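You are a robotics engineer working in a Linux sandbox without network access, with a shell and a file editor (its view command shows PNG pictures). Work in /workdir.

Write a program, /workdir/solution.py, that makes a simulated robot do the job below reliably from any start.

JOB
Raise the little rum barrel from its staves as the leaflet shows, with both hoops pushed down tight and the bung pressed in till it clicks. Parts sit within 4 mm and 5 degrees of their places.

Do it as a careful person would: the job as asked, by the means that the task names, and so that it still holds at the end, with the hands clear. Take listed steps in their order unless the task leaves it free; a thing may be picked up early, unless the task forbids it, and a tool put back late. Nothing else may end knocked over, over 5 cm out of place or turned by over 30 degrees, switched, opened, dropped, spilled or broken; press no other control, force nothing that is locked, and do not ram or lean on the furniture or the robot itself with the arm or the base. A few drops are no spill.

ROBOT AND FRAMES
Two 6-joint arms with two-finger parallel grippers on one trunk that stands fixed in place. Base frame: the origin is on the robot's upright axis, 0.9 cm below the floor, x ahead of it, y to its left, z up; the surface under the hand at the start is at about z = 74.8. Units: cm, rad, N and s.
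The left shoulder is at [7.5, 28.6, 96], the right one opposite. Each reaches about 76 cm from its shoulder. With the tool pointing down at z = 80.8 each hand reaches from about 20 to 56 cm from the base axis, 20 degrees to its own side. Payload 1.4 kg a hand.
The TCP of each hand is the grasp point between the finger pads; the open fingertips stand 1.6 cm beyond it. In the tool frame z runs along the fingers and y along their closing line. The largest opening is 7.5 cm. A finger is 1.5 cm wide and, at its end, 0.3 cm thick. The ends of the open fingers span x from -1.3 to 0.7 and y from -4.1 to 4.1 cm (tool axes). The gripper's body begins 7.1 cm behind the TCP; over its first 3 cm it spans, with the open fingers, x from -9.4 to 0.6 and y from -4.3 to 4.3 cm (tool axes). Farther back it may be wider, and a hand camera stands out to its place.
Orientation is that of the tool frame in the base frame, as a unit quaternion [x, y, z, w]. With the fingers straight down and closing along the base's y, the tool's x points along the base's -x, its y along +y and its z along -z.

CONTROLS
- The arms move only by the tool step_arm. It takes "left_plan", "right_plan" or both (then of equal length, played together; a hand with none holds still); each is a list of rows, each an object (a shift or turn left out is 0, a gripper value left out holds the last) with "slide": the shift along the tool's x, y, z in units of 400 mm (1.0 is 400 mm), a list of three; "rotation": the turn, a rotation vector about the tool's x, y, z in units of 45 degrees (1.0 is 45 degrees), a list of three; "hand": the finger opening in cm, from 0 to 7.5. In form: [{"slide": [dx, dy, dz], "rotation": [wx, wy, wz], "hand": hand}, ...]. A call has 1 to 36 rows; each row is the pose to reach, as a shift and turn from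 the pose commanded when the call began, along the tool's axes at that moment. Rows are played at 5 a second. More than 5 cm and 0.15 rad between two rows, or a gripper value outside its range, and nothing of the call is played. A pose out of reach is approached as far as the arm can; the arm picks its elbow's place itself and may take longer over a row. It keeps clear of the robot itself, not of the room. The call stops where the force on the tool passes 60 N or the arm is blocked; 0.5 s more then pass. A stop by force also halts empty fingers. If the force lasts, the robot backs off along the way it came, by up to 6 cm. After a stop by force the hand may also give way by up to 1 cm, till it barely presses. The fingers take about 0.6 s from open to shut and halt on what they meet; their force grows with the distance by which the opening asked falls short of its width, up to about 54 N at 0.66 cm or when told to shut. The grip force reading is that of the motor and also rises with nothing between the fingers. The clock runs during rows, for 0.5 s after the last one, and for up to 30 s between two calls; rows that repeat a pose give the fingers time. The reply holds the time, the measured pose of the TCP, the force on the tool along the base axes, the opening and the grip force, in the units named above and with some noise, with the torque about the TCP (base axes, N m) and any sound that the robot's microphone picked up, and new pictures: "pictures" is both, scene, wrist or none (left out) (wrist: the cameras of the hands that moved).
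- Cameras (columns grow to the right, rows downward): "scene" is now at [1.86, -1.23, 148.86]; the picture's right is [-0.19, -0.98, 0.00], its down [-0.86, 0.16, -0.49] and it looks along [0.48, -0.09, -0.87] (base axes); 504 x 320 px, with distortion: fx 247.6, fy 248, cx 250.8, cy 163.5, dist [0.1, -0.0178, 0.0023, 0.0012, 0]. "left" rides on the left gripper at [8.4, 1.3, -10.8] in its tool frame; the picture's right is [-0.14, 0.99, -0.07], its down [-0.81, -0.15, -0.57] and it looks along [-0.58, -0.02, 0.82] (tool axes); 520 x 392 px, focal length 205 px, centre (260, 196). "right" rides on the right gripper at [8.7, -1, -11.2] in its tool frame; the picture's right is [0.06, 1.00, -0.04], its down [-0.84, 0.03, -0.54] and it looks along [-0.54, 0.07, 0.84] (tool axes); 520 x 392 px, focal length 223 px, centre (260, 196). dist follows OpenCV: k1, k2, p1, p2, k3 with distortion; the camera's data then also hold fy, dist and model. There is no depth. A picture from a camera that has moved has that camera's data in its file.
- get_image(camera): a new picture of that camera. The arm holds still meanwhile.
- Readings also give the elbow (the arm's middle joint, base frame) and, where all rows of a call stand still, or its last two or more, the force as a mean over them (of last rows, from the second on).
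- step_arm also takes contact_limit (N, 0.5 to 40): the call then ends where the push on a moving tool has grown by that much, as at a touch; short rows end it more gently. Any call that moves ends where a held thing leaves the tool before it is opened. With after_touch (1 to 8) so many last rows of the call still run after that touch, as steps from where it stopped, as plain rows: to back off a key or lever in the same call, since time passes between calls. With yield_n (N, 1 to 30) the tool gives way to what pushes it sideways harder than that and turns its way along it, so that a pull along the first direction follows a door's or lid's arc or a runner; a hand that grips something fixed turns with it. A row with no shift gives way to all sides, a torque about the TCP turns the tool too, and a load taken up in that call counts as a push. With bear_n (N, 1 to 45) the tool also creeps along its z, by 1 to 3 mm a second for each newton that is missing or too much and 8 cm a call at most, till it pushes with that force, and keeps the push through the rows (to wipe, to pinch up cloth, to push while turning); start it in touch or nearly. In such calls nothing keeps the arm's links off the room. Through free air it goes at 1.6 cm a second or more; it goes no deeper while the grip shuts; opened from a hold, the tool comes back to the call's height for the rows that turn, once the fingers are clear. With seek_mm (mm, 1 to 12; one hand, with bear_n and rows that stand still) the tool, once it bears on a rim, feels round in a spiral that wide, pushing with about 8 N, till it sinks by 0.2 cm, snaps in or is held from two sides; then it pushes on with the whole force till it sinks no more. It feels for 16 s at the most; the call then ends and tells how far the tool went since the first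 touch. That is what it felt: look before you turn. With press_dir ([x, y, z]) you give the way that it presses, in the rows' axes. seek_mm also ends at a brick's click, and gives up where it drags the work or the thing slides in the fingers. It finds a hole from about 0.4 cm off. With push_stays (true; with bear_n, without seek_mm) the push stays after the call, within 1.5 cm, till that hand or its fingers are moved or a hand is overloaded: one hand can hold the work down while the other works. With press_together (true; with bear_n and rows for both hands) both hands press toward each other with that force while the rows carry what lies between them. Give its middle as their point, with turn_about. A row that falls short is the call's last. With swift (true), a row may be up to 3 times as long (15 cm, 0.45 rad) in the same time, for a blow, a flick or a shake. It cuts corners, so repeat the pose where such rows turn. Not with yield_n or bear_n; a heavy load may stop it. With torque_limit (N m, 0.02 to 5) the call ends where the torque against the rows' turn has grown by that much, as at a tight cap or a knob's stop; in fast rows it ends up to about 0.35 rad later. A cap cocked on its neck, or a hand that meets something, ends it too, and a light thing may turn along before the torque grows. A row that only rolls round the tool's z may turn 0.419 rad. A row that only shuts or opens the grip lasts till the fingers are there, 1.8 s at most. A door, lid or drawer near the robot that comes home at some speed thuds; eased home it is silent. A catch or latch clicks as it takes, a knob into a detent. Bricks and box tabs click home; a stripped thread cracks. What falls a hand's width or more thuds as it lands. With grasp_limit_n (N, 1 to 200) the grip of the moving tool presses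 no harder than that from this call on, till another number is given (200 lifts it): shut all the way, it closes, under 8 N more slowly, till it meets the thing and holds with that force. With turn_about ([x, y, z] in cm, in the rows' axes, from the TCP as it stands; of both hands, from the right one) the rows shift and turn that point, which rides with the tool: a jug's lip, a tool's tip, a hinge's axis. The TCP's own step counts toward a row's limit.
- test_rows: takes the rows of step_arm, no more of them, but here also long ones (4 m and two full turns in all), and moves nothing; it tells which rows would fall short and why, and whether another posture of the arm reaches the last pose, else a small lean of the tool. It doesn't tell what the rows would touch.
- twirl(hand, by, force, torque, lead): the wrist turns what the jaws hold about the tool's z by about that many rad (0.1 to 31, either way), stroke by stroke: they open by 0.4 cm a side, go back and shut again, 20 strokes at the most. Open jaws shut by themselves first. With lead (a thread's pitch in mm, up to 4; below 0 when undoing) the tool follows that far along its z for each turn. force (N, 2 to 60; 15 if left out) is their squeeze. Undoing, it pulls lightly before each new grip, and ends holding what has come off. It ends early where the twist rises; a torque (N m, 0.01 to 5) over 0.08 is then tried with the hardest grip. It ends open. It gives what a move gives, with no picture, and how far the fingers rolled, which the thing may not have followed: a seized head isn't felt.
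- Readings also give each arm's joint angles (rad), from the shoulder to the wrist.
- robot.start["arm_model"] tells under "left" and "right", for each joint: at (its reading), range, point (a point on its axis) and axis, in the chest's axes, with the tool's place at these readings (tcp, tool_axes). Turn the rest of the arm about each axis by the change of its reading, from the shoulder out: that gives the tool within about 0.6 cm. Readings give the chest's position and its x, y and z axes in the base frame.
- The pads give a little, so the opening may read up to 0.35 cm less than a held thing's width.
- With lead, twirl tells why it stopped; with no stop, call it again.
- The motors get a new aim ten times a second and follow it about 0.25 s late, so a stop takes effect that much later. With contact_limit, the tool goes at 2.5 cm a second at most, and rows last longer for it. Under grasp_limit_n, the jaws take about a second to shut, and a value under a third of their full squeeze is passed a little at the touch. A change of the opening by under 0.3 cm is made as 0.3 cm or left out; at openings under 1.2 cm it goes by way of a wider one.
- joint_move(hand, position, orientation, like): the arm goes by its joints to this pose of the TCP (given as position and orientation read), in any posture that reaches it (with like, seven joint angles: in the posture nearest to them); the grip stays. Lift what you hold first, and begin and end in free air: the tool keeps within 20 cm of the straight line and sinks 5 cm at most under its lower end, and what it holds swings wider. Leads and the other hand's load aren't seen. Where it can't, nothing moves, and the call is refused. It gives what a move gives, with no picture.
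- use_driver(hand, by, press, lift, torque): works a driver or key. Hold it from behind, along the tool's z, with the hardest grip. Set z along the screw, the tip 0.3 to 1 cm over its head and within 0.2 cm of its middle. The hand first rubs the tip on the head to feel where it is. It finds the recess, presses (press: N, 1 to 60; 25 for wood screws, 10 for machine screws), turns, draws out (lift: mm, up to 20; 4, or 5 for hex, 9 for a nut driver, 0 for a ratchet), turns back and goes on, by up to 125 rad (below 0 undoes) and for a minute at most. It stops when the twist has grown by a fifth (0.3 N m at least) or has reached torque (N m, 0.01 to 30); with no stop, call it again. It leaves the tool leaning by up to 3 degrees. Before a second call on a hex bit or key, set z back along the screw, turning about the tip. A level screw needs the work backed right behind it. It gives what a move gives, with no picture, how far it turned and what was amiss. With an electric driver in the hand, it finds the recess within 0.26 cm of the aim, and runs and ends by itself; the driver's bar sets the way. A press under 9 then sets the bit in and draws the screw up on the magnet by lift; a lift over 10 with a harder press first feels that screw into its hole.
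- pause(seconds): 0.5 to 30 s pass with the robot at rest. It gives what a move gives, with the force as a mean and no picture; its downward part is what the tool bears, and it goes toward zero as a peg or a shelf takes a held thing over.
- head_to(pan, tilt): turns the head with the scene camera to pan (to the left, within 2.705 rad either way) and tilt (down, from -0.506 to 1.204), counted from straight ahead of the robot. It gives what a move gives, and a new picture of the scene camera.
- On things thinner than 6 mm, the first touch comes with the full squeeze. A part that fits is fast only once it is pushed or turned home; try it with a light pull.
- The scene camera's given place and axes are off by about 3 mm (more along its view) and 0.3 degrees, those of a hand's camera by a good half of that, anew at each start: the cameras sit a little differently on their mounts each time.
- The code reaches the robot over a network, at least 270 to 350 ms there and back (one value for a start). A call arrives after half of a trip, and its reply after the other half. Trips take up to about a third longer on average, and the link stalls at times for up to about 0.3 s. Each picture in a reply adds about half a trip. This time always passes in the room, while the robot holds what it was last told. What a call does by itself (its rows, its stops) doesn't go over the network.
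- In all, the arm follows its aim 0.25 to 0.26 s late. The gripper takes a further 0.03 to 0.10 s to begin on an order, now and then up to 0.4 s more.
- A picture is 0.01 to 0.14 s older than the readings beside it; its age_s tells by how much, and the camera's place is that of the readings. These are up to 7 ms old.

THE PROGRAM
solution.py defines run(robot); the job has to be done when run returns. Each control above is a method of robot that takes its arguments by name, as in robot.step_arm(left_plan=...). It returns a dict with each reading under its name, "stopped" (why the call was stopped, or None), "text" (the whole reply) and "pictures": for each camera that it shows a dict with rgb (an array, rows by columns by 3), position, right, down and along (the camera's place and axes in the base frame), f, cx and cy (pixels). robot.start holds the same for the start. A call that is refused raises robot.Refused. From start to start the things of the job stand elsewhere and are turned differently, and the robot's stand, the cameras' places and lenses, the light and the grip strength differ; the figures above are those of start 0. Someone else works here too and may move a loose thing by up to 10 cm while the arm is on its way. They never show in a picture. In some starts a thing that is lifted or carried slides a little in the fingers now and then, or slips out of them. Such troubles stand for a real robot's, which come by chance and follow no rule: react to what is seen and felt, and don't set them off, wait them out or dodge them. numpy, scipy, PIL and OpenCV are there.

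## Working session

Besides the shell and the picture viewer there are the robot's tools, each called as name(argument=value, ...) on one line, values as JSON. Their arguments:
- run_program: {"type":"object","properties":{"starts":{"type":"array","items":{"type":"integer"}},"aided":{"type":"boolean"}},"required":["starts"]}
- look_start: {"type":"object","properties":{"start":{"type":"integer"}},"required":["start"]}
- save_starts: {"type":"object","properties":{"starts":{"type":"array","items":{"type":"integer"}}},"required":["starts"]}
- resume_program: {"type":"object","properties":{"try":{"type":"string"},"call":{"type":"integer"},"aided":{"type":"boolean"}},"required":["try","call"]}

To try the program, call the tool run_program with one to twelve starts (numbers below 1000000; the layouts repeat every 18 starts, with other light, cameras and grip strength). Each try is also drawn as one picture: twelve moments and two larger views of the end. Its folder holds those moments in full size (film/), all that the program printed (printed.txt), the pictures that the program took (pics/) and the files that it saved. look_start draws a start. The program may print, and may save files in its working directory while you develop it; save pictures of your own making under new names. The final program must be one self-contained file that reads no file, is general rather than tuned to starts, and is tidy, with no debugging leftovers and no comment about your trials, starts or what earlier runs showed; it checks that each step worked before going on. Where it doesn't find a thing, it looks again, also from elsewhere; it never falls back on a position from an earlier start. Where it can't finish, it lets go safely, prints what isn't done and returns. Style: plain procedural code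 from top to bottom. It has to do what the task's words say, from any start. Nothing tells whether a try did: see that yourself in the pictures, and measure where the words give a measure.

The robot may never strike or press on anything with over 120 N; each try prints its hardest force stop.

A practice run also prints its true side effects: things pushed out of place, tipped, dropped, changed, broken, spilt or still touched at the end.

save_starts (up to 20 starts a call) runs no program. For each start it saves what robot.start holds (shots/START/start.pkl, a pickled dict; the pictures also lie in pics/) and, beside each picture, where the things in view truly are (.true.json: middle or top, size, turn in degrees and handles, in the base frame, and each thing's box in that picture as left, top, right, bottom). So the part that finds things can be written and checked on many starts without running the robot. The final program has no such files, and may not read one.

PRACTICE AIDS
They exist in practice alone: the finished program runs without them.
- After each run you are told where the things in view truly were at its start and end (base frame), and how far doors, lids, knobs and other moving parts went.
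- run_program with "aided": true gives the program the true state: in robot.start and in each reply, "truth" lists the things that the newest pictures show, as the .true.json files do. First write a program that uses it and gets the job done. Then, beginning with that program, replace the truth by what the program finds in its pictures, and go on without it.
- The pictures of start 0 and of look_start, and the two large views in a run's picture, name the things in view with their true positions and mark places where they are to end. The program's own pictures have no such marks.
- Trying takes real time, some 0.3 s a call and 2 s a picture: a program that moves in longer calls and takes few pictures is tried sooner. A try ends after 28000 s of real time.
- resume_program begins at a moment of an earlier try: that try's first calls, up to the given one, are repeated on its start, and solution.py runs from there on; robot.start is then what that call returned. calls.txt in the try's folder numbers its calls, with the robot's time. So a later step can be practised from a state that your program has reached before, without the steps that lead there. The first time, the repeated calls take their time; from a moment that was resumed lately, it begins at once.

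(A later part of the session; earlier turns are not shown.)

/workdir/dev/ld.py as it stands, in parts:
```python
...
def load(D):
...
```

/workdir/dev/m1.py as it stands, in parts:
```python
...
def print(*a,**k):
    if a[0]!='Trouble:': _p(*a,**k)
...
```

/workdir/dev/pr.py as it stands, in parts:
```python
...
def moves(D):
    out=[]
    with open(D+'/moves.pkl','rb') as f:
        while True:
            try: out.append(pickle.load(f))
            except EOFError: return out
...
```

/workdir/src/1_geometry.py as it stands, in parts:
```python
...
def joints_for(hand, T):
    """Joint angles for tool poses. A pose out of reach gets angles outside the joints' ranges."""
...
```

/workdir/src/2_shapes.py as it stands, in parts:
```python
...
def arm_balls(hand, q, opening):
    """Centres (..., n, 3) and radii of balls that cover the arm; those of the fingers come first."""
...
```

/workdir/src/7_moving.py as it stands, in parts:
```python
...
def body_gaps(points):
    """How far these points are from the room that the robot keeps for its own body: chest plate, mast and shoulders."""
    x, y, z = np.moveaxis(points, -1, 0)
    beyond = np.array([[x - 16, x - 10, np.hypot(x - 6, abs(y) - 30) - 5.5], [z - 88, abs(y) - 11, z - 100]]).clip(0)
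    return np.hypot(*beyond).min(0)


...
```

```bash
cd /workdir && cat src/8_taking.py | head -330
```

```text
# ---------------------------------------------------------------- taking things and passing them on

STAND_OFF = 5.0
HEAD_DIP = 0.15       # the tilt at which the head goes in between the staves
PASSED_ON = STAVES + tuple(HOOPS)
PARTS = PASSED_ON + ("head", "bung")
SQUARE = np.array(rectangle(-1, 1, -1, 1, 0))
LEADING_POINTS = {kind: SQUARE * [0.5, 1.8, 0] + [-1.1, 0, -STAVE_END] if kind in STAVES else 0.6 * SHAPES[kind]["radius"] * SQUARE
                  for kind in SHAPES}


def grip_family(spots, frames, slants, depths, widths, costs=0.0):
    """Grips that meet a thing at these spots, close along the frames' y and come along their z, slanted about y."""
    spot, flip, slant, depth = grid(np.arange(len(spots)), [0, np.pi], slants, depths)
    T = (shift(*np.transpose(spots)) @ frames)[spot] @ spin(EZ, flip) @ spin(EY, -slant) @ shift(0.3 * depth, 0, depth - FINGERTIP)
    return {"T": T, "held": T, "slide": 0 * depth, "width": np.broadcast_to(widths, len(spots))[spot], "span": np.max(widths) + 0 * depth,
            "cost": np.broadcast_to(costs, len(spots))[spot] + 0.8 * (slant - 0.2) ** 2 + 0.4 / depth ** 2}


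def scoop_family(rims, slants, tilts, width, span):
    """Grips that slide one finger under a raised rim, which tilts up as they shut. The rims' y points down, their z inward."""
    rim, flip, slant, tilt, drop = grid(np.arange(len(rims)), [0, np.pi], slants, tilts, [0.45, 0.6, 0.8, 1.0])
    fingers = spin(EZ, flip) @ spin(EY, -slant) @ shift(0, 0, -FINGERTIP)
    return {"T": rims[rim] @ shift(0, drop, -0.3) @ spin(EX, -tilt) @ shift(0, -span / 2 - 0.4) @ fingers,
            "held": rims[rim] @ shift(0, -width / 2, np.minimum(drop / np.sin(tilt), 2.0)) @ fingers,
            "slide": np.minimum(0.6 + drop / np.tan(tilt), 2.3), "width": width + 0 * drop, "span": span + 0 * drop,
            "cost": 1 + 2 * (slant - 0.1) ** 2 + 2 * (np.sin(tilt) / drop) ** 2 + 0.3 / drop ** 2 + 2.5 * (tilt > 0.6)}


def stave_grips(size):
    """By the edges, or by the faces from a side or from an end."""
    def radii(z):
        return [np.interp(z, STAVE_SECTIONS[:, 0], column) for column in STAVE_SECTIONS.T[1:]]

    z, roll, way = grid([-5.0, -4.0, -3.0, -1.5, 0, 1.5, 4.0, 5.0], [-0.2, 0, 0.2], [1, -1])
    outside = radii(z)[1]
    families = [grip_family(size * np.c_[outside * np.cos(EIGHTH / 2) - STAVE_RADIUS, 0 * z, z],
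                            spin(EZ, roll) @ spin(EY, way * np.pi / 2), [-0.6, -0.3, 0, 0.25, 0.5, 0.75, 1.0], [0.42, 0.55, 0.7, 0.9, 1.4],
                            2 * size * outside * np.sin(EIGHTH / 2), 0.01 * (z + 2) ** 2 + 2.5 * abs(roll))]
    z, roll, way = grid([-5.2, -3.5, -1.8, 0, 1.4, 3.7], [-0.2, 0, 0.2], [1, -1])
    inside, outside = radii(z)
    families.append(grip_family(size * np.c_[(inside + outside) / 2 - STAVE_RADIUS, 0 * z, z],
                                spin(EY, -0.04 * z) @ spin(EZ, roll) @ spin(EX, way * np.pi / 2) @ spin(EZ, np.pi / 2),
                                [-0.4, -0.1, 0.2, 0.5, 0.8], [0.8, 1.4], size * (outside - inside), 0.01 * (z + 2) ** 2 + 3 * abs(roll)))
    for z, lean, way, depth in ((-6.3, 0.17, 0, 1.1), (6.27, -0.21, np.pi, 1.0)):
        inside, outside = radii(z)
        families.append(grip_family(size * np.array([[(inside + outside) / 2 - STAVE_RADIUS, 0, z]]),
                                    spin(EY, lean) @ spin(EX, way) @ spin(EZ, np.pi / 2), np.arange(-0.2, 0.9, 0.12), [depth],
                                    size * (outside - inside)))
        rim = shift(-0.5 * size, 0, np.sign(z) * size * STAVE_END) @ spin(EY, lean) @ spin(EX, way) @ spin(EZ, -np.pi / 2)
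        families.append(scoop_family(rim[None], [-0.1, 0.25, 0.6], [0.2, 0.35, 0.5], size * 1.4, 6.6))
    z, way = grid([-6.5, -5.5, -4.5, -3, 4, 5, 6], [1, -1])
    rims = shift(*size * np.array([radii(z)[1] * np.cos(EIGHTH / 2) - STAVE_RADIUS, way * radii(z)[1] * np.sin(EIGHTH / 2), z]))
    families.append(scoop_family(rims @ spin(EX, way * np.pi / 2) @ spin(EZ, -np.pi / 2), [-0.1, 0.1, 0.3], [0.4, 0.55, 0.7], size * 1.3, 5.2))
    z, way = grid([-2, 0, 2], [1, -1])
    rims = shift(*size * np.array([radii(z)[0] - STAVE_RADIUS, 2.35 * way, z]))
    families.append(scoop_family(rims @ spin(EX, way * np.pi / 2) @ spin(EZ, np.pi / 2), [-0.1, 0.1, 0.3], [0.35, 0.5], size * 1.3, 5.2))
    return joined(families)


def round_grips(size, kind):
    """The head by its collar, the bung by its cap, a hoop or the foot's band by its wall."""
    if kind in ("head", "bung"):
        width, rolls, slants = (3.12, [0.2], []) if kind == "head" else (2.52, [0.35, 0.62, 0.72], [-1.1, -0.82, 0.42, 0.7, 0.9, 1.1])
        bearing, roll = grid(np.arange(24) * np.pi / 24, np.r_[0, rolls, np.negative(rolls)])
        height = 1.7 + 0 * roll if kind == "head" else 2.2 - 0.3 * abs(roll)
        return grip_family(size * np.outer(height, EZ), spin(EZ, bearing) @ spin(EX, np.pi + roll), [-0.55, -0.28, 0, 0.28, 0.55] + slants,
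                           [0.65], size * (width * np.cos(roll) + 1.2 * np.sin(abs(roll))), 5 * abs(roll))
    around = spin(EZ, np.arange(24) * np.pi / 12)
    lower, upper, height = HOOPS.get(kind, (5.28, 6.29, BAND_HEIGHT))
    return grip_family(size * apply(around, [[0, upper - 0.08, height]])[:, 0],
                       around @ spin(EX, np.pi + np.arctan2(lower - upper, height)), [-0.55, -0.28, 0, 0.28, 0.5, 0.75],
                       [0.55 * min(height, 3) * size], 0.3)


def grips_for(w, kind):
    """Poses of the tool on a thing, with its width there and what speaks against each. The firm ones serve in mid-air."""
    kind = kind.replace("tap", "oak")
    if kind not in w["grips"]:
        grips = w["grips"][kind] = stave_grips(w["size"]) if kind in STAVES else round_grips(w["size"], kind)
        grips["firm"] = (grips["cost"] < grips["cost"].min() + 0.15) | by_upper_end(grips) & (grips["slide"] == 0)
    return w["grips"][kind]


def by_upper_end(grips):
    return (grips["held"][:, 2, 3] > 5.3) & (grips["held"][:, 2, 2] < -0.5) & (grips["width"] < 3)


def reach_costs(w, hand, least, poses, *more):
    """How awkward these tool poses are for this arm, each together with the further ones, and its postures in them."""
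    q, room = postures(w, hand, poses)
    for other in more:
        near, other_room = postures(w, hand, other)
        room = np.where(abs(near - q).max(-1) < 0.7, np.minimum(room, other_room), 0)
    return np.where(room > least, 0.08 / np.maximum(room, 0.03), np.inf), q


def with_air(scene, q, costs, least, count=400):
    """Adds to the lowest of these costs for a lack of air around the postures; the others are given up."""
    best = np.argsort(costs)[:count]
    best, result = best[np.isfinite(costs[best])], np.full(len(costs), np.inf)
    if len(best):
        air = clearance(scene, q[best])
        result[best] = np.where(air > least, costs[best] + 0.1 / (air - least + 0.15).clip(0.1), np.inf)
    return result


def taking_costs(w, hand, thing, grips, onward=0.0, without=(), gaps=(1.8, 0.8)):
    """For each grip: how awkward it is to take the thing so from where it lies and go on, and the opening for it."""
    poses, lowest = thing["T"] @ grips["T"], hull(w, thing)[:, 2].min()
    scene = scene_for(w, hand, None, without, alone=True) | {"floor": lowest if abs(lowest - w["table"]) < 0.7 else w["table"]}
    costs, q = reach_costs(w, hand, 0.02, poses, poses @ shift(0, 0, -STAND_OFF), shift(-1, 0, 3) @ poses,
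                           poses @ shift(0, 0, grips["slide"]))
    tips = apply(poses, FINGERTIP * EZ + SQUARE * [0.45, 0.5, 0] + SQUARE * EY * np.where(grips["slide"], grips["span"], grips["width"])[:, None, None] / 2)
    costs += grips["cost"] + onward + np.where(tips[..., 2].min(1) > scene["floor"], 0, np.inf)
    costs += sum(6 / (1 + (norm(apply(poses, 3 * SQUARE) - apply(T, 3 * SQUARE)).max(1) / 2.5) ** 2) for T in thing["missed"])
    best, openings = np.full(len(costs), np.inf), np.zeros(len(costs))
    for span in np.unique(grips["span"]):
        for gap, extra in zip(gaps, (np.where(grips["slide"], np.inf, 0), 0.7)):
            scene["opening"] = min(span + gap, 7.5)
            tried = with_air(scene, q, np.where(grips["span"] == span, costs + extra, np.inf), 0.08, 500)
            for back in (1.5, STAND_OFF):
                tried = with_air(scene, joints_for(hand, poses @ shift(0, 0, -back)), tried, 0.15, 100)
            openings, best = np.where(tried < best, scene["opening"], openings), np.minimum(tried, best)
    return best, openings


def upright(thing, places):
    return thing["kind"] in STAVES and places[..., 2, 2].min() > 0.9


def hovering(thing, places):
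    """Where a thing is held before it is set down at these places."""
    if upright(thing, places):
        return places @ shift(1.5, 0, 4.5)
    return shift(0, 0, 3.5) @ places @ spin(EY, HEAD_DIP * (thing["kind"] == "head"))


def placing_costs(w, hand, thing, grips, places, least_room, least_air):
    """For each grip and each of these poses of the thing: how awkward it is to set it down there from above."""
    costs = np.full((len(grips["held"]), len(places)), np.inf)
    usable = by_upper_end(grips) if upright(thing, places) else grips["cost"] < grips["cost"].min() + (1.2 if thing["kind"] in PASSED_ON else 9)
    for family in (usable & (grips["width"] > 4), usable & (grips["width"] <= 4)):
        if family.any():
            poses, above = ((T @ grips["held"][family, None]).reshape(-1, 4, 4) for T in (places, hovering(thing, places)))
            reach, q = reach_costs(w, hand, least_room, poses, above, poses @ shift(0, 0, -3.5))
            scene = scene_for(w, hand, grips["width"][family].max() + 0.6, [thing], alone=True) | {"load": np.zeros((0, 3))}
            reach = reach.reshape(-1, len(places)) + grips["cost"][family, None]
            reach[reach.argsort().argsort() > 400 / family.sum() + 2] = np.inf
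            costs[family] = with_air(scene, q, reach.ravel(), least_air, 15000).reshape(reach.shape)
    return costs


def steer(w, hand, thing, place, eyes, within, tries=4, slack=0.6):
    """Brings the tool, or what it holds, to a pose in the thing's frame, as seen by these hands. Trims the aim for the arm's sag."""
    arm = w["arms"][hand]
    for _ in range(tries):
        aim = thing["T"] @ place @ (inverse(arm["grip"]) if arm["held"] else pose())
        glide(w, hand, shift(*arm["trim"]) @ aim)
        short = (aim - tool(w, hand))[:3, 3]
        arm["trim"] = np.clip(arm["trim"] + 0.6 * max(norm(short) - 0.15, 0) * unit(short), -0.3, [0.3, 0.3, 0.8])
        check_hold(w, hand)
        look(w, *eyes)
        now = arm["held"]["T"] if arm["held"] else tool(w, hand)
        marks = w["size"] * LEADING_POINTS[arm["held"]["kind"]] if arm["held"] else FINGERTIP * np.array([EZ])
        miss = norm(apply(now, marks) - apply(thing["T"] @ place, marks)).max()
        say("  steer", hand, "miss", miss, apply(inverse(thing["T"] @ place) @ now, marks).mean(0) - marks.mean(0), np.degrees(difference(inverse(thing["T"] @ place) @ now, pose())[:3]), arm["trim"])  # DEV
        if miss < within:
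            break
    if miss > within + slack:
        raise RuntimeError("the %s hand stayed %.1f cm off its aim" % (hand, miss))


def give_up_on(w, thing, trouble):
    """Ends the step, and drops the belief about where this thing lies."""
    if not holder(w, thing):
        lose(thing)
    raise RuntimeError(trouble)


def confirm(w, thing, least=0.45):
    """Makes sure that the last look bore out the belief about a thing."""
    if thing["shown"] > 25 and thing["support"] < least:
        give_up_on(w, thing, "the %s is not where it was thought to be" % thing["kind"])


def close_on(w, hand, thing, grips, number):
    """Shuts the fingers on a thing, and checks its width between them."""
    arm = w["arms"][hand]
    before = arm["opening"]
    if not attempt(w, set_fingers, hand, 0):
        set_fingers(w, hand, 0)
    if not max(grips["width"][number] - 0.55, 0.08) < arm["opening"] < grips["width"][number] + 0.4:
        set_fingers(w, hand, before)
        glide(w, hand, tool(w, hand) @ shift(0, 0, -STAND_OFF))
        give_up_on(w, thing, "the %s hand missed its grip on the %s" % (hand, thing["kind"]))
    giver = holder(w, thing)
    if giver:
        w["arms"][giver]["held"] = None
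    arm.update(held=thing, width=grips["width"][number], meant=inverse(grips["held"][number]))
    if grips["slide"][number]:
        put(w, thing, tool(w, hand) @ inverse(grips["held"][number]), [0.15] * 3 + [0.6] * 3)
    else:
        off_centre = (inverse(tool(w, hand)) @ thing["T"] @ grips["T"][number])[1, 3]
        put(w, thing, shift(*-off_centre * tool(w, hand)[:3, 1]) @ thing["T"], [0.06] * 3 + [0.3] * 3)


def approach(w, hand, thing, grip, opening):
    """Brings the tool to a pose on a thing at rest. Where its own camera shows little of the thing, the other hand watches."""
    eyes = [hand]
    park(w, OTHER[hand])
    travel(w, hand, joints_for(hand, thing["T"] @ grip @ shift(0, 0, -STAND_OFF)), opening)
    forget(w, thing["terms"], [0.03] * 3 + [0.2] * 3, 1.0)
    look(w, hand, reaches=(12, 7, 4, 2))
    if thing["shown"] < 45:
        eyes = HANDS
        watch(w, OTHER[hand], thing["T"][:3, 3], np.array([joints(w, hand), joints_for(hand, thing["T"] @ grip)]))
        relocate(w, thing, [thing["T"]], *eyes)
    confirm(w, thing)
    steer(w, hand, thing, grip @ shift(0, 0, -2), eyes, 0.3, 2)
    confirm(w, thing)
    steer(w, hand, thing, grip, eyes, 0.15, 2)
    park(w, OTHER[hand])


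def take(w, hand, thing, grips, number, opening):
    """Takes a thing from where it lies, and lifts it clear."""
    thing["missed"].append(thing["T"] @ grips["T"][number])
    approach(w, hand, thing, grips["T"][number], opening)
    if grips["slide"][number]:
        start = thing["T"] @ grips["T"][number]
        glide(w, hand, shift(*grips["slide"][number] * unit(start[:3, 2] * [1, 1, 0])) @ start, step=0.4)
    close_on(w, hand, thing, grips, number)
    lift(w, hand, 6)
    thing["missed"].clear()
    inspect(w, thing, hand)
    if thing["support"] - chance_fit(thing) < 0.62:
        watch(w, OTHER[hand], thing["T"][:3, 3], joints(w, hand)[None])
        inspect(w, thing, *HANDS)


def chance_fit(thing):
    """How much support a wrong pose may gain by chance, with so few of a thing's edge points in view."""
    return 1.25 / np.sqrt(thing["shown"] + 1)


def relocate(w, thing, guesses, *eyes):
    """Finds a thing that may have jumped to near any of these poses, the likeliest first.
    The less of a held thing is in view, the better any pose but the first has to fit."""
    views, found = [picture(w, hand) for hand in eyes], []
    others = [other for other in known(w, thing, the(w, "leaflet")) if any(in_sight(view, other, 42) for view in views)]
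    for T in guesses:
        guess = {"kind": thing["kind"], "T": T}
        share = settle(w, views, guess, others, (14, 8, 4, 2), ANY_WAY / 2)
        found.append((share - bool(found and holder(w, thing)) * chance_fit(guess), guess["T"]))
        share, T = max(found, key=lambda pair: pair[0])
        if share > 0.85 - 0.004 * len(found):
            break
    say("  inspect", len(found), found[0][0], share, difference(T, thing["T"]))  # DEV
    put(w, thing, T if share > 0.5 else thing["T"], [0.04] * 3 + [0.3] * 3)
    fit_world(w, views, (6, 4, 2), PLAY / 4, 42)
    dev_look(w, views)  # DEV
    return views


def slipped(w, thing):
    """Poses that a held thing may have got to by sliding or turning in the fingers, since the last look or since it was taken."""
    hand = holder(w, thing)
    starts = [w["arms"][hand]["grip"], w["arms"][hand]["meant"]] * 50
    slips = w["dice"].normal(0, [0.12, 0.2, 0.06, 0.5, 0.1, 0.5], (100, 6)) * np.interp(np.arange(100), [0, 15, 45, 100], [0, 1.5, 1.5, 3.5])[:, None]
    return [tool(w, hand) @ nudged(pose(), slip) @ start for slip, start in zip(slips, starts)]


def inspect(w, thing, *eyes):
    """Finds how a held thing sits in the hand."""
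    study_staves(w, relocate(w, thing, slipped(w, thing), *eyes), [thing])


def lift(w, hand, height):
    """Raises the tool, and draws it in where the arm is too short for that."""
    start = tool(w, hand)
    inward = unit((arm_root(hand) - start[:3, 3]) * [1, 1, 0])
    poses = shift(*np.transpose(height * (EZ + np.arange(0, 1, 0.1)[:, None] * inward))) @ start
    glide(w, hand, poses[np.minimum(postures(w, hand, poses)[1], 0.02).argmax()])
    check_hold(w, hand)


def park(w, hand):
    if norm(joints(w, hand) - PARKED) > 0.3:
        travel(w, hand, PARKED)


def crowding(many, one):
    """For each of many grips on a thing: how much that gripper and one in the other grip are in each other's way."""
    balls = np.r_[PALM_BALLS, [(0, 0, 0.6, 1), (-0.8, 0, -1.4, 1.7), (-2, 0, -4.4, 2.8)]]
    gaps = (cdist(apply(many, balls[:, :3]).reshape(-1, 3), apply(one, balls[:, :3])) - balls[:, 3]).min(1)
    gaps = (gaps.reshape(len(many), -1) - balls[:, 3]).min(1)
    return np.where(gaps > 1, 2 / gaps.clip(1, 4), np.inf)


def meeting_poses(w, count):
    return pose(Rotation.random(count, random_state=w["dice"]).as_matrix(),
                w["dice"].uniform([26, -20, w["table"] + 10], [48, 20, w["table"] + 34], (count, 3)))


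def passing_costs(w, grips, held):
    """For each giving hand, each firm grip of the other, and each of these tool poses of its own: how awkward that is."""
    firm, marks = grips["T"][grips["firm"]], [[0, 0, 0], [-4, 0, -16], [9, 0, -12]]
    if "chances" not in grips:
        poses = meeting_poses(w, 5000)
        left, right = (np.float32([postures(w, hand, poses @ T)[1] > 0.15 for T in firm]) for hand in HANDS)
        grips["chances"] = {"left": right @ left.T, "right": left @ right.T}
    like = cdist(apply(held, marks).reshape(-1, 9), apply(firm, marks).reshape(-1, 9)).argmin(1)
    costs = np.array([crowding(held, T) for T in firm]) + grips["cost"][grips["firm"], None] + 0.7
    return {hand: costs + 5 / (grips["chances"][hand][:, like] + 0.5) for hand in HANDS}


def onward_costs(w, thing, grips, places):
    """For each hand and grip: how awkward it is to get the thing to one of the places, from hand to hand if need be."""
    placing = onward = {hand: placing_costs(w, hand, thing, grips, places, 0.14, 0.0).min(1) for hand in HANDS}
    if thing["kind"] in PASSED_ON:
        passing = grips["passing"] = grips.get("passing") or passing_costs(w, grips, grips["held"])
        for _ in range(3):
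            onward = {hand: np.minimum(placing[hand], (passing[hand] + onward[OTHER[hand]][grips["firm"], None]).min(0)) for hand in HANDS}
    say("placing", [placing[hand].min() for hand in HANDS])  # DEV
    return onward
```

```bash
cd /workdir && grep -nE "^1(2[6-9]|3[0-4]) " runs/047_start76/log.txt | cut -c1-260; cat dev/ld.py; sed -n 1,70p dev/hooks.py
```

```text
91:126     look lr foot 93/487 oak  89/63 stav 95/107 bung 82/68 head 94/145
92:126   steer right miss 0.13 [-0.02 -0.13 -0.04] [0.17 0.2  0.01] [0.01 0.05 0.01]
93:127      . r [28.11  9.39 79.14] op 2.26 F [-3 -4  1] e [-1 -5  4  1  1  1]
94:128      . r [28.13  9.44 79.02] op 2.26 F [-3 -4  3] e [ 0  0  6 -1  3  2]
95:129 TRUE [-0.1 -0.1  2.2] 4 [28.7  9.4 75. ] 0
96:130      . r [28.14  9.45 78.88] op 2.26 F [-2 -3  6] e [-1  3  0  3  2 -2]
97:131 TRUE [-0.1 -0.1  2.1] 4 [28.7  9.4 75. ] 0
98:132      . r [28.13  9.47 78.76] op 2.24 F [ 0  0 10] e [1 1 4 0 2 1] right hand out of reach, approached as far as the arm can: row 4 (row 4: the arm would meet the robot's body; short by 0.4 cm and 0.0 rad)
99:132   creep [-0.3  -0.51 -0.8 ]
100:133      . r [28.12  9.47 78.77] op 2.24 F [1 1 9] e [1 1 4 0 2 1] right hand out of reach, approached as far as the arm can: row 1 (row 1: the arm would meet the robot's body; short by 0.0 cm and 0.0 rad)
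101:134 TRUE [-0.1  0.   2. ] 4 [28.7  9.4 75. ] 0
102:134   creep [-0.3  -0.51 -0.8 ]
import glob,pickle,sys,time,types
for _f in sorted(glob.glob('/workdir/src/*.py'))+['/workdir/dev/hooks.py']: exec(compile(open(_f).read(),_f,'exec'))
np.set_printoptions(precision=2,suppress=True,linewidth=170)
def load(D):
    st,log=pickle.load(open(f'/workdir/runs/{D}/log.pkl','rb'))
    w=new_world(types.SimpleNamespace(start=st)); views=[]; th={}
    for l in log:
        note_readings(w,l['r'])
        if l['r'].get('pictures'):
            views.append(new_view(w,l['h'],l['r']['pictures'][l['h']]))
            for t in l['r']['truth']: th[t['name'],tuple(t['centre'])]=t
    return w,views,list(th.values())
SS=[0,1,2,5,8,9,11,12,13,14,16,17]
def overlay(w,view,things,sc=3,crop=None,reach=2):
    im=cv2.resize(view['rgb'][...,::-1],None,fx=sc,fy=sc,interpolation=cv2.INTER_CUBIC); F=faces_in_view(w,view,things)
    for t in things:
        m=edge_matches(w,view,F,t,reach)
        if m:
            ok=(m['quality']*(abs(m['offset'])<1)).max(1)>.15
            for p,o in zip(m['spots'],ok): cv2.circle(im,tuple(np.round(((p+.5)*sc-.5)*4).astype(int)),4,(0,255,0) if o else (255,0,255),-1,cv2.LINE_8,2)
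    if crop is not None:
        c=pixels(view,apply(inverse(view['T']),crop[0]))*sc; im=cv2.getRectSubPix(im,crop[1],tuple(np.round(c)+.5))
    return im
def sheet(ims,cols,name='/workdir/pics/m.png'):
    h=max(i.shape[0] for i in ims);w_=max(i.shape[1] for i in ims)
    M=np.zeros((h*((len(ims)+cols-1)//cols),w_*cols,3),np.uint8)
    for k,i in enumerate(ims): M[h*(k//cols):h*(k//cols)+i.shape[0],w_*(k%cols):w_*(k%cols)+i.shape[1]]=i
    cv2.imwrite(name,M)
KIND={'barrel foot':'foot','barrel head':'head','barrel bung':'bung'}
def from_truth(w,t):
    k=KIND.get(t['name'],t['name']); c=np.array(t['centre']); y=np.radians(t['yaw']); s=w['size']
    if k=='leaflet': return []
    if k.endswith('stave'):
        return [dict(kind=k,T=shift(*c)@spin(EZ,y+np.pi/2+f)@spin(EY,np.pi/2)@spin(EZ,r)@shift(0.6*s-(1.75*s if k[0]=='t' else 0))) for f in (0,np.pi) for r in ([0] if k[0]=='o' else [np.pi])]
    if k in ('foot','head','bung','wide hoop','small hoop'): c[2]=t['foot_top_z'][0]
    return [dict(kind=k,T=shift(*c)@spin(EZ,y))]
def topview(w,sc=3.2,name=''):
    im=np.full((int(66*sc),int(120*sc),3),40,np.uint8); P=lambda p:np.round(np.stack([(60-p[...,1])*sc,(78-p[...,0])*sc],-1)*4).astype(np.int32)
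    yy,xx=np.mgrid[:im.shape[0],:im.shape[1]]; im[inside_table(w,np.stack([78-yy/sc,60-xx/sc],-1))>0]=(150,120,90)
    col=[(0,0,0),(60,130,200),(20,30,60),(60,60,60),(30,60,110),(150,210,230),(30,30,30),(240,240,240),(0,255,255)]
    Q=[(q[:,2].mean(),q,p) for t in known(w) for q,p in zip(apply(t['T'],w['size']*SHAPES[t['kind']]['quads']),SHAPES[t['kind']]['paint'])]
    for _,q,p in sorted(Q,key=lambda a:a[0]): cv2.fillConvexPoly(im,P(q),col[p],cv2.LINE_AA,2)
    cv2.rectangle(im,P(np.array([30,12])),P(np.array([45,-12])),(0,255,0),1,8,2); cv2.putText(im,name,(3,16),0,.6,(0,255,255)); return im


# ---- development hooks
import pickle, time, sys, traceback, glob
DEV = dict(n=0, t0=time.time(), log=None, truth=[], clock=0)
np.set_printoptions(precision=2, suppress=True, linewidth=200)
def say(*a):
    if DEV['log'] is None: DEV['log'] = open('log.txt', 'w', buffering=1) if DEV.get('live') else sys.stdout
    print(DEV['n'], *[('%.2f' % x if isinstance(x, (float, np.floating)) else np.array(x) if isinstance(x, list) and x and isinstance(x[0], (float, np.floating)) else x) for x in a], file=DEV['log'])
class Counting:
    def __init__(self, robot): self._r = robot
    def __getattr__(self, k):
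        v = getattr(self._r, k)
        if k in ('start', 'Refused'): return v
        def call(**kw):
            r = v(**kw)
            DEV['n'] += 1
            DEV['clock'] = r.get('clock', DEV['clock'])
            if r.get('pictures') and r.get('truth'): DEV['truth'] = r['truth']
            return r
        return call
def dev_reply(w, hand, reply):
    arm = w['arms'][hand]
    extra = [l for l in reply['text'].split('\n') if l.strip() and not l.startswith(('left_', 'right_', 'left joints', 'right joints', 'chest', 'head', 'clock'))]
    extra = [l for l in extra if 'played' not in l or reply['stopped']]
    err = 1000 * (arm['read'] - arm['aim']) if 'aim' in arm else np.zeros(6)
    if DEV.get('live'):
        with open('moves.pkl', 'ab') as f: pickle.dump(dict(n=DEV['n'], hand=hand, cmd=DEV.get('cmd'), aim=arm.get('aim'), read=arm['read'], F=reply[hand + '_wrist_force'], M=reply[hand + '_ft_torque'], held=arm['held'] and arm['held']['kind'], grip=arm.get('grip'), stopped=reply['stopped']), f)
    say('     .', hand[0], tool(w, hand)[:3, 3], 'op', arm['opening'], 'F', np.round(reply[hand + '_wrist_force']).astype(int), 'e', np.round(err).astype(int), *extra)
def dev_overlay(w, view, sc=2):
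    things = [t for t in known(w) if t['kind'] != 'leaflet' and in_sight(view, t, 60)]
    im = cv2.resize(view['rgb'][..., ::-1], None, fx=sc, fy=sc, interpolation=cv2.INTER_CUBIC); F = faces_in_view(w, view, things)
    for t in things:
        m = edge_matches(w, view, F, t, 2)
        if m:
            ok = (m['quality'] * (abs(m['offset']) < 1)).max(1) > .15
            for p, o in zip(m['spots'], ok): cv2.circle(im, tuple(np.round(((p + .5) * sc - .5) * 4).astype(int)), 4, (0, 255, 0) if o else (255, 0, 255), -1, cv2.LINE_8, 2)
    return im
def dev_look(w, views):
    if DEV.get('live'):
        os.makedirs('looks', exist_ok=True)
        pickle.dump(dict(size=w['size'], table=w['table'], inside=w['inside'].astype(np.float16), things=w['things'], arms=w['arms'], truth=DEV['truth'], doubt=w['doubt'].astype(np.float32),
                         views=[{k: v[k] for k in ('hand', 'f', 'centre', 'T', 'read', 'way', 'terms', 'call')} for v in views]), open('looks/%d.pkl' % DEV['n'], 'wb'))
    eye = views[0]['T'][:3, 3]
    near = sorted([t for t in known(w) if t.get('shown', 0) > 20], key=lambda t: norm(t['T'][:3, 3] - eye) - 99 * bool(holder(w, t)) - 10 * (t['kind'] == 'foot'))[:5]
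    say('    look', ''.join(v['hand'][0] for v in views), ' '.join('%s%s %d/%d' % ('*' * bool(holder(w, t)), t['kind'][:4], 100 * t['support'], t['shown']) for t in near))
def snap(w, tag):
    say('SNAP', tag, 'real %d s, clock %d, cpu %d, size %.3f' % (time.time() - DEV['t0'], DEV['clock'], time.process_time(), w['size']))
    if DEV.get('live'): pickle.dump({k: v for k, v in w.items() if k not in ('robot', 'grips')}, open('snap%d.pkl' % DEV['n'], 'wb'))
def dev_world(robot, resume=None):
    DEV['live'] = True
    robot = Counting(robot)
    if resume:
        w = pickle.load(open(glob.glob('/workdir/runs/%s*/snap%d.pkl' % resume)[0], 'rb')); w['robot'] = robot; DEV['n'] = resume[1]
    else: w = new_world(robot)
    w['dbg'] = []; w['grips'] = {}
    w.setdefault('gathered', 0); w.setdefault('clicked', False)
    for a in w['arms'].values(): a.setdefault('trim', np.zeros(3))
    for t in w['things']: t.setdefault('missed', []); t.setdefault('ends', 0); t.setdefault('tap', np.array([5.0 * (t['kind'] == 'tap stave'), 0]))
    if not resume: pickle.dump((robot.start, robot.start.get('truth')), open('start.pkl', 'wb'))
    return w
TOP = GROOVE_HEIGHT + 2 * STAVE_END
def rel(w, kind):
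    T = inverse(the(w, 'foot')['T']) @ the(w, kind)['T']
    say('REL', kind, T[:3, 3], 'z/size %.2f' % (T[2, 3] / w['size']), 'tilt', np.degrees(T[:2, 2]), 'sup %.2f' % the(w, kind)['support'])
def leans(w):
    F = the(w, 'foot')['T']
    say('LEANS', np.array([np.degrees(difference(inverse(F @ stave_seat(w, t['seat'])) @ t['T'], pose())[:2]) for t in sorted([t for t in w['things'] if t['kind'] in STAVES and t['seat'] is not None], key=lambda t: t['seat'])]).T.round(1).tolist())
def dev_bung(w, hand):
    if not DEV.get('bench'): return
```

```bash
cd /workdir && cp -r src src_bak047 && grep -n "def difference" -A4 src/1_geometry.py && grep -n "def nudged" -A4 src/1_geometry.py && grep -n "def arm_balls" -A16 src/*.py && grep -n "def joint_room" -A4 src/*.py && grep -n "push_down" dev/*.py && cat dev/ed.py && sed -n 330,600p src/8_taking.py
```

```text
58:def difference(A, B):
59-    """The turn and the shift, along the base axes, that lead from pose B to pose A."""
60-    return np.r_[Rotation.from_matrix(A[:3, :3] @ B[:3, :3].T).as_rotvec(), A[:3, 3] - B[:3, 3]]
61-
62-
63:def nudged(T, change):
64-    return pose(cv2.Rodrigues(np.array(change[:3], float))[0] @ T[:3, :3], T[:3, 3] + change[3:])
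65-
66-
67-def norm(vectors):
src/2_shapes.py:156:def arm_balls(hand, q, opening):
src/2_shapes.py-157-    """Centres (..., n, 3) and radii of balls that cover the arm; those of the fingers come first."""
src/2_shapes.py-158-    T, points, axes = arm_frames(hand, q)
src/2_shapes.py-159-    finger = FINGER_BALLS + [0, opening / 2, 0, 0]
src/2_shapes.py-160-    tool = np.concatenate([finger, finger * [1, -1, 1, 1], PALM_BALLS])
src/2_shapes.py-161-    shoulder, elbow, knuckle, wrist = (points[..., k, :] for k in (1, 2, 3, 4))
src/2_shapes.py-162-    ahead = -SIDE[hand] * axes[..., 4, :]
src/2_shapes.py-163-    links = [(wrist + 6.5 * ahead, 4.2), ((wrist + knuckle) / 2 + 4 * ahead, 4.0), (knuckle, 4.8), (elbow, 6.5)]
src/2_shapes.py-164-    links += [(elbow + share * (knuckle - elbow), 4.5) for share in (0.2, 0.4, 0.6, 0.8)]
src/2_shapes.py-165-    links += [(shoulder + share * (elbow - shoulder), 4.0) for share in (0.55, 0.75)]
src/2_shapes.py-166-    return (np.concatenate([apply(T, tool[:, :3]), np.stack([centre for centre, _ in links], -2)], -2),
src/2_shapes.py-167-            np.r_[tool[:, 3], [radius for _, radius in links]])
src/1_geometry.py:143:def joint_room(q):
src/1_geometry.py-144-    """How far the joints are from their stops. The last of the elbow's way counts less, as it adds little reach."""
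src/1_geometry.py-145-    elbow = q[..., 2] - JOINT_LOW[2]
src/1_geometry.py-146-    return np.minimum(np.minimum(q - JOINT_LOW, JOINT_HIGH - q).min(-1), elbow * (0.25 + 0.6 * abs(elbow)))
src/1_geometry.py-147-
dev/mock.py:42:def push_down(w,hand,T,f,sway=0): w['clicked']=True
import glob,re
def sub(old,new,count=1):
    hits=[f for f in glob.glob('/workdir/src/*.py') if old in open(f).read()]
    assert len(hits)==1 and (count==0 or open(hits[0]).read().count(old)==count),(old[:60],hits,[open(h).read().count(old) for h in hits])
    s=open(hits[0]).read(); open(hits[0],'w').write(s.replace(old,new))
def fn(name,new):
    """replace a whole function"""
    for f in glob.glob('/workdir/src/*.py'):
        s=open(f).read(); m=re.search(r'^def %s\(.*?(?=\n\n\n|\n?\Z)'%name,s,re.S|re.M)
        if m:
            s=s[:m.start()]+new.strip('\n')+s[m.end():]
            open(f,'w').write(s if new.strip() else s.replace('\n\n\n\n\n\n','\n\n\n').rstrip('\n')+'\n'); return
    assert 0,name

def plan_meeting(w, giver, grips, onward, variety):
    """The giver's posture for passing on what it holds, and the grip in which the other hand takes it."""
    arm, taker = w["arms"][giver], OTHER[giver]
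    own, back, poses = inverse(arm["grip"]), shift(0, 0, -STAND_OFF), meeting_poses(w, 40000)
    costs = np.where(grips["firm"], onward, np.inf)
    costs[grips["firm"]] += passing_costs(w, grips, own[None])[giver][:, 0]
    chosen = np.argsort(costs + w["dice"].uniform(0, variety, len(costs)))[:15]
    giving, _ = reach_costs(w, giver, 0.1, poses @ own, poses @ own @ back)
    giving += 0.03 * (poses[:, 2, 3] - w["table"]) + 0.1 * (12 - inside_table(w, poses[:, :3, 3])).clip(0)
    giving += 0.1 * (18 - norm(poses[:, :2, 3] - site_of(w))).clip(0)
    poses, giving = poses[np.isfinite(giving)], giving[np.isfinite(giving)]
    tools = poses @ grips["T"][chosen, None]
    total = reach_costs(w, taker, 0.1, tools, tools @ back)[0] + giving + costs[chosen, None]
    scenes = scene_for(w, giver, alone=True), scene_for(w, taker, 7.5, alone=True)
    total[total.argsort().argsort() > 80] = np.inf
    for k, n in zip(*np.unravel_index(np.argsort(total, None)[:np.isfinite(total).sum()], total.shape)):
        giver_q = joints_for(giver, poses[n] @ own @ shift(0, 0, np.linspace(0, -STAND_OFF, 3)))
        taker_q = joints_for(taker, tools[k, n] @ shift(0, 0, np.linspace(0, -STAND_OFF, 3)))
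        (a, radii), (b, _) = arm_balls(giver, giver_q, arm["width"] + 2), arm_balls(taker, taker_q, grips["width"][chosen[k]] + 2)
        gaps = norm(a[:, None, :, None] - b[None, :, None]) - radii - radii[:, None]
        if (gaps.min() > 1.0 and min(gaps[..., -10:].min(), gaps[..., -10:, :].min()) > 3
                and min(clearance(scene, q).min() for scene, q in zip(scenes, (giver_q, taker_q))) > 2.5):
            return giver_q[0], chosen[k]
    return None


def pass_on(w, giver, posture, grips, number):
    """Passes what one hand holds to the other."""
    taker, thing, grip = OTHER[giver], w["arms"][giver]["held"], grips["T"][number]
    park(w, taker)
    travel(w, giver, posture)
    for _ in range(2):
        ready = thing["T"] @ grip @ shift(0, 0, -STAND_OFF)
        travel(w, taker, joints_for(taker, ready), min(grips["width"][number] + 2.2, 7.5))
        inspect(w, thing, *HANDS)
        confirm(w, thing, 0.58)
        if norm(apply(inverse(ready) @ thing["T"] @ grip, -STAND_OFF * EZ)) < 1.2:
            break
    steer(w, taker, thing, grip @ shift(0, 0, -3), HANDS, 0.4, 2)
    steer(w, taker, thing, grip, HANDS, 0.15, 3)
    close_on(w, taker, thing, grips, number)
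    set_fingers(w, giver, w["arms"][giver]["width"] + 2)
    glide(w, giver, tool(w, giver) @ shift(0, 0, -STAND_OFF))
    check_hold(w, taker)
    inspect(w, thing, *HANDS)
    confirm(w, thing)


def present_grip(w, hand):
    arm = w["arms"][hand]
    return {"held": inverse(arm["grip"])[None], "width": np.array([arm["width"]]), "cost": np.zeros(1)}


def burden(w, thing):
    """The things that lie on this one."""
    own = skin(w, thing)
    plan, found = cKDTree(own[:, :2]), []
    for other in known(w, thing, the(w, "leaflet")):
        points = skin(w, other)
        gap, below = plan.query(points[:, :2], distance_upper_bound=0.25)
        rise = points[gap < 1, 2] - own[below[gap < 1], 2]
        if len(rise) > 10 and rise.mean() > 0.5 and not other["kind"].endswith("block"):
            found.append(other)
    return found


def pick_up(w, things, grips, onward):
    """Takes the handiest of these like things, those near the foot first. Tells whether any could be taken."""
    options = []
    for thing in things:
        for hand in HANDS if not burden(w, thing) and len(thing["missed"]) < 2 else ():
            costs, openings = taking_costs(w, hand, thing, grips, onward[hand])
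            costs += 0.2 * min(norm(thing["T"][:2, 3] - site_of(w) - [5, 0]), 25)
            options.append((costs.min(), hand, thing, grips, costs.argmin(), openings[costs.argmin()]))
    cost, *choice = min(options, key=lambda option: option[0], default=[np.inf])
    if np.isfinite(cost):
        say("take", choice[1]["kind"], choice[1]["T"][:3, 3], choice[0], "costs", np.array([o[0] for o in options]).round(1), "grip", grips["T"][choice[3]][:3, 3], grips["T"][choice[3]][:3, 2], choice[4])  # DEV
        take(w, *choice)
    return np.isfinite(cost)


def fetch(w, things, places, depth=3):
    """Gets the handiest of these like things into a hand that can set it at one of the places. Gives hand and place.
    Where none can be taken, works toward that, through at most depth things that are in each other's way."""
    lay_aside(w, things)
    kind = things[0]["kind"]
    grips = grips_for(w, kind)
    onward = onward_costs(w, things[0], grips, places)
    if not any(holder(w, thing) for thing in things) and not pick_up(w, things, grips, onward):
        for thing in things:
            del thing["missed"][:-1]
        badly_turned = [thing for thing in things if not thing["missed"] and at_hand(w, thing)]
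        if badly_turned and places[0, 2, 3] > w["table"] + 9:
            set_down(w, badly_turned[0], free_places(w, badly_turned[0], site_of(w)))
        elif depth:
            any(free_up(w, thing, site_of(w), depth - 1) for thing in things)
        raise RuntimeError("no hand could take the %s as it lay" % kind)
    thing = next(thing for thing in things if holder(w, thing))
    for _ in range(6):
        if thing["kind"] != kind:
            raise RuntimeError("the stave in hand is no %s" % kind)
        hand = holder(w, thing)
        snap(w, "held")  # DEV
        costs = placing_costs(w, hand, thing, present_grip(w, hand), places, 0.05, -0.35)[0]
        if np.isfinite(costs.min()):
            return hand, costs.argmin()
        meetings = (plan_meeting(w, hand, grips, onward[OTHER[hand]], variety) for variety in (0.5, 0.5, 3, 6, 6))
        meeting = kind in PASSED_ON and next(filter(None, meetings), None)
        if not meeting:
            break
        say("pass", hand, meeting[0], grips["T"][meeting[1]][:3, 3], grips["T"][meeting[1]][:3, 2])  # DEV
        pass_on(w, hand, meeting[0], grips, meeting[1])
    raise RuntimeError("no hand can bring the %s to its place" % kind)


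def let_go(w, hand, gap=0.6):
    arm = w["arms"][hand]
    if arm["push"].any():
        ease_off(w, hand)
    thing, arm["held"] = arm["held"], None
    set_fingers(w, hand, max(arm["width"], arm["opening"]) + gap)
    put(w, thing, thing["T"], [0.04] * 3 + [0.3] * 3)
    glide(w, hand, tool(w, hand) @ shift(0, 0, -3.5))


# ---------------------------------------------------------------- making room on the table

def plan_of(w, things):
    """The things' outlines as seen from above."""
    return cKDTree(np.concatenate([hull(w, thing)[::2, :2] for thing in things] + [np.zeros((1, 2))]))


def free_places(w, thing, site, turn=None):
    """Poses in which a thing can lie, or touch if turned so, on the bare table, clear of the others and of the barrel's site."""
    x, y, yaw, side = w["dice"].uniform([24, -48, 0, 0], [56, 48, 2 * np.pi, 1], (3000, 4)).T
    places = shift(x, y) @ spin(EZ, yaw)
    if turn is not None:
        places = places @ pose(turn)
    elif thing["kind"] in STAVES:
        places = places @ spin(EY, np.where((side > 0.5) | (thing["kind"] == "tap stave"), -np.pi / 2, np.pi / 2))
    points = apply(places, carrying(w, {}, thing, pose())["load"])
    places[:, 2, 3] += w["table"] - (w["size"] * SHAPES[thing["kind"]]["quads"] @ places[:, 2, :3].T).min((0, 1))
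    air = np.minimum(plan_of(w, known(w, thing)).query(points[..., :2], distance_upper_bound=9)[0], inside_table(w, points) - 2)
    air = np.minimum(air, norm(points[..., :2] - site) - 11).min(1)
    return places[np.argsort(0.02 * norm(places[:, :2, 3] - [35, 0]) - air.clip(max=3.5))[:min((air > 0.8).sum(), 50)]]


def set_down(w, thing, places, depth=3):
    """Takes a thing to one of these poses on the table."""
    if not len(places):
        raise RuntimeError("no room on the table for the %s" % thing["kind"])
    hand, number = fetch(w, [thing], places, depth)
    say("set down", thing["kind"], places[number][:3, 3])  # DEV
    park(w, OTHER[hand])
    travel(w, hand, joints_for(hand, hovering(thing, places[number]) @ inverse(w["arms"][hand]["grip"])))
    look(w, hand)
    for height in (1.2, -0.1):
        steer(w, hand, {"T": shift(0, 0, height)}, places[number], [hand], 0.4, 2, 1.5)
    let_go(w, hand, 1.2)
    look(w, hand, reaches=(12, 7, 4, 2))
    park(w, hand)
    confirm(w, thing)


def ease_of_taking(w, thing, without=()):
    return min(taking_costs(w, hand, thing, grips_for(w, thing["kind"]), 0, without)[0].min() for hand in HANDS)


def at_hand(w, thing):
    return not burden(w, thing) and np.isfinite(ease_of_taking(w, thing))


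def shoves(w, thing):
    """Ways to push or drag a thing along the table: a frame at its outline or top with x along the way, the stroke, and its pose then."""
    is_stave, axis = thing["kind"] in STAVES, thing["T"][:3, 2]
    for number in range(0, 8, 1 + is_stave):
        frame = shift(*thing["T"][:2, 3], w["table"]) @ spin(EZ, np.arctan2(axis[1], axis[0]) + number * EIGHTH)
        points = apply(inverse(frame), hull(w, thing))
        for aside, stroke in [(0, 4), (0, 8)] + [(-5.5, 4.5), (5.5, 4.5)] * (is_stave and number % 4 == 2):
            across = points[abs(points[:, 1] - aside) < 1.2, 0]
            move = spin(EZ, -np.arctan(stroke / aside)) if aside else shift(stroke)
            if len(across):
                yield (frame @ shift(across.max() - 0.5 if thing["kind"] in HOOPS else across.min(), aside), stroke,
                       frame @ move @ inverse(frame) @ thing["T"])
        if is_stave and abs(thing["T"][2, 0]) > 0.9:
            yield frame @ shift(1, 0, points[norm(points[:, :2]) < 1.5, 2].max()), 8, shift(*8 * frame[:3, 0]) @ thing["T"]


def plan_shove(w, thing):
    """The push with shut fingers that makes a thing easiest to take: its cost, the hand, its first and last pose,
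    the thing's pose then, and whether the fingers are on top."""
    back, yaw, pitch = grid([0.7, 1.2, 1.8], [-0.5, 0, 0.5], [-0.5, 0, 0.3, 0.55, 0.75, 0.9])
    hooks = grip_family(np.outer(-back, EX), spin(EZ, yaw) @ spin(EY, pitch) @ END_FOR_END @ spin(EZ, np.pi / 2),
                        [-0.3, 0, 0.3, 0.6], [1.0], 0.0, abs(yaw) + 2 * pitch ** 2)
    tips = apply(hooks["T"], FINGERTIP * EZ + SQUARE * [0.6, 0.25, 0])
    hooks["T"][:, :3, 3] += np.c_[-np.repeat(back, len(tips) // len(back)), 0 * tips[:, 0, 0], 0.3 + np.ptp(tips[..., 2], axis=1) / 2] - tips.mean(1)
    lying = [other for other in loose(w, *PARTS) if other is not thing and not upright(other, other["T"])]
    firm, light = (cKDTree(np.concatenate([hull(w, other) for other in group] + [np.zeros((1, 3))])) for group in (known(w, thing, *lying), lying))
    best, points = (np.inf,), w["size"] * SHAPES[thing["kind"]]["edge"][::3]
    for frame, stroke, result in shoves(w, thing):
        swept = apply(tool_line(thing["T"], result, 1.5)[1:], points)
        cost = sum(weight * np.isfinite(tree.query(swept, distance_upper_bound=0.4)[0]).any(1).mean() for weight, tree in ((12, firm), (4, light)))
        if inside_table(w, result[:3, 3]) < 6 or cost > 8:
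            continue
        far = min(norm(result[:2, 3] - arm_root(hand)[:2]) for hand in HANDS)
        cost += min(ease_of_taking(w, thing | {"T": result}, [thing]), 8) + 0.2 * abs(far - 40)
        cost += (frame[2, 3] > w["table"] + 0.5) + w["dice"].uniform(0, 1)
        tools = hooks | {"T": inverse(thing["T"]) @ frame @ hooks["T"]}
        ends = frame @ shift(stroke + 0.5) @ hooks["T"]
        for hand in HANDS if cost < best[0] else ():
            reach, q = reach_costs(w, hand, 0.02, ends, shift(0, 0, 3) @ ends)
            costs = taking_costs(w, hand, thing, tools, cost + with_air(scene_for(w, hand, 0, [thing], True), q, reach, 0.1), gaps=[0])[0]
            if costs.min() < best[0]:
                best = (costs.min(), hand, tools["T"][costs.argmin()], inverse(thing["T"]) @ ends[costs.argmin()], result,
                        frame[2, 3] > w["table"] + 0.5)
    return best


def shove(w, thing):
    """Pushes a thing to where it can be taken. Tells whether there was a way to."""
    cost, *plan = plan_shove(w, thing)
    if plan:
        hand, first, last, result, on_top = plan
        say("shove", thing["kind"], thing["T"][:3, 3], "to", result[:3, 3], hand, cost, on_top)  # DEV
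        approach(w, hand, thing, first, 0)
        if on_top:
            glide(w, hand, shift(0, 0, -0.7) @ thing["T"] @ first, push=-4 * EZ)
        glide(w, hand, shift(0, 0, -0.7 * on_top) @ thing["T"] @ last, step=0.4, push=-4 * on_top * EZ)
        thing["T"] = result
        lift(w, hand, 5)
        park(w, hand)
        lose(thing)
        look_around(w)
    return bool(plan)


def neighbours(w, thing):
    """The loose parts close to a thing, the nearest first."""
    plan = plan_of(w, [thing])
    gaps = [(plan.query(hull(w, other)[::3, :2])[0].min() - 0.3 * (hull(w, other)[:, 2].max() - w["table"]), other)
            for other in loose(w, *PARTS) if other is not thing]
    return [other for gap, other in sorted(gaps, key=lambda pair: pair[0]) if gap < 3]


def free_up(w, thing, site, depth=2):
    """Does one thing toward getting at a part: lays aside what is in its way, or pushes it. Tells whether it could."""
    above, near = burden(w, thing), neighbours(w, thing)
    crowded = above or np.isfinite(ease_of_taking(w, thing, near))
    if not crowded and shove(w, thing):
        return True
    for other in above or near:
        if at_hand(w, other):
            set_down(w, other, free_places(w, other, site), depth)
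            return True
    return bool(crowded and shove(w, thing)) or depth > 0 and any(free_up(w, other, site, depth - 1) for other in near)
```

```bash
cd /workdir && cat > dev/t1.py <<'E'
exec(open('/workdir/dev/ld.py').read())
import re
for D in sorted(glob.glob('runs/04[4-7]_*')):
    txt=open(D+'/log.txt').read().split('\n')
    hits={int(l.split()[0]):l for l in txt if "robot's body" in l and l.split()[0].isdigit()}
    if not hits: continue
    f=open(D+'/moves.pkl','rb'); k=0
    while True:
        try: m=pickle.load(f)
        except EOFError: break
        if m['n'] in hits and k<3:
            k+=1
            q=joints_for(m['hand'],m['cmd']); c,r=arm_balls(m['hand'],q,3); g=body_gaps(c)-r
            print(D,m['n'],m['hand'],'gap %.2f'%g.min(),g.argmin(),len(g),c[g.argmin()],m['cmd'][:3,3],np.round(m['F']),re.findall(r'short by [\d.]+ cm',hits[m['n']])[-1:])
E
python dev/t1.py
```

```text
runs/047_start76 132 right gap -1.57 77 88 [17.43 13.24 85.32] [27.05  7.05 75.61] [ 0.  0. 10.] ['short by 0.4 cm']
runs/047_start76 133 right gap -1.57 77 88 [17.43 13.24 85.32] [27.05  7.05 75.61] [1. 1. 9.] ['short by 0.0 cm']
runs/047_start76 135 right gap -1.57 77 88 [17.43 13.24 85.32] [27.05  7.05 75.61] [ 2.  2. 12.] ['short by 0.0 cm']
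```

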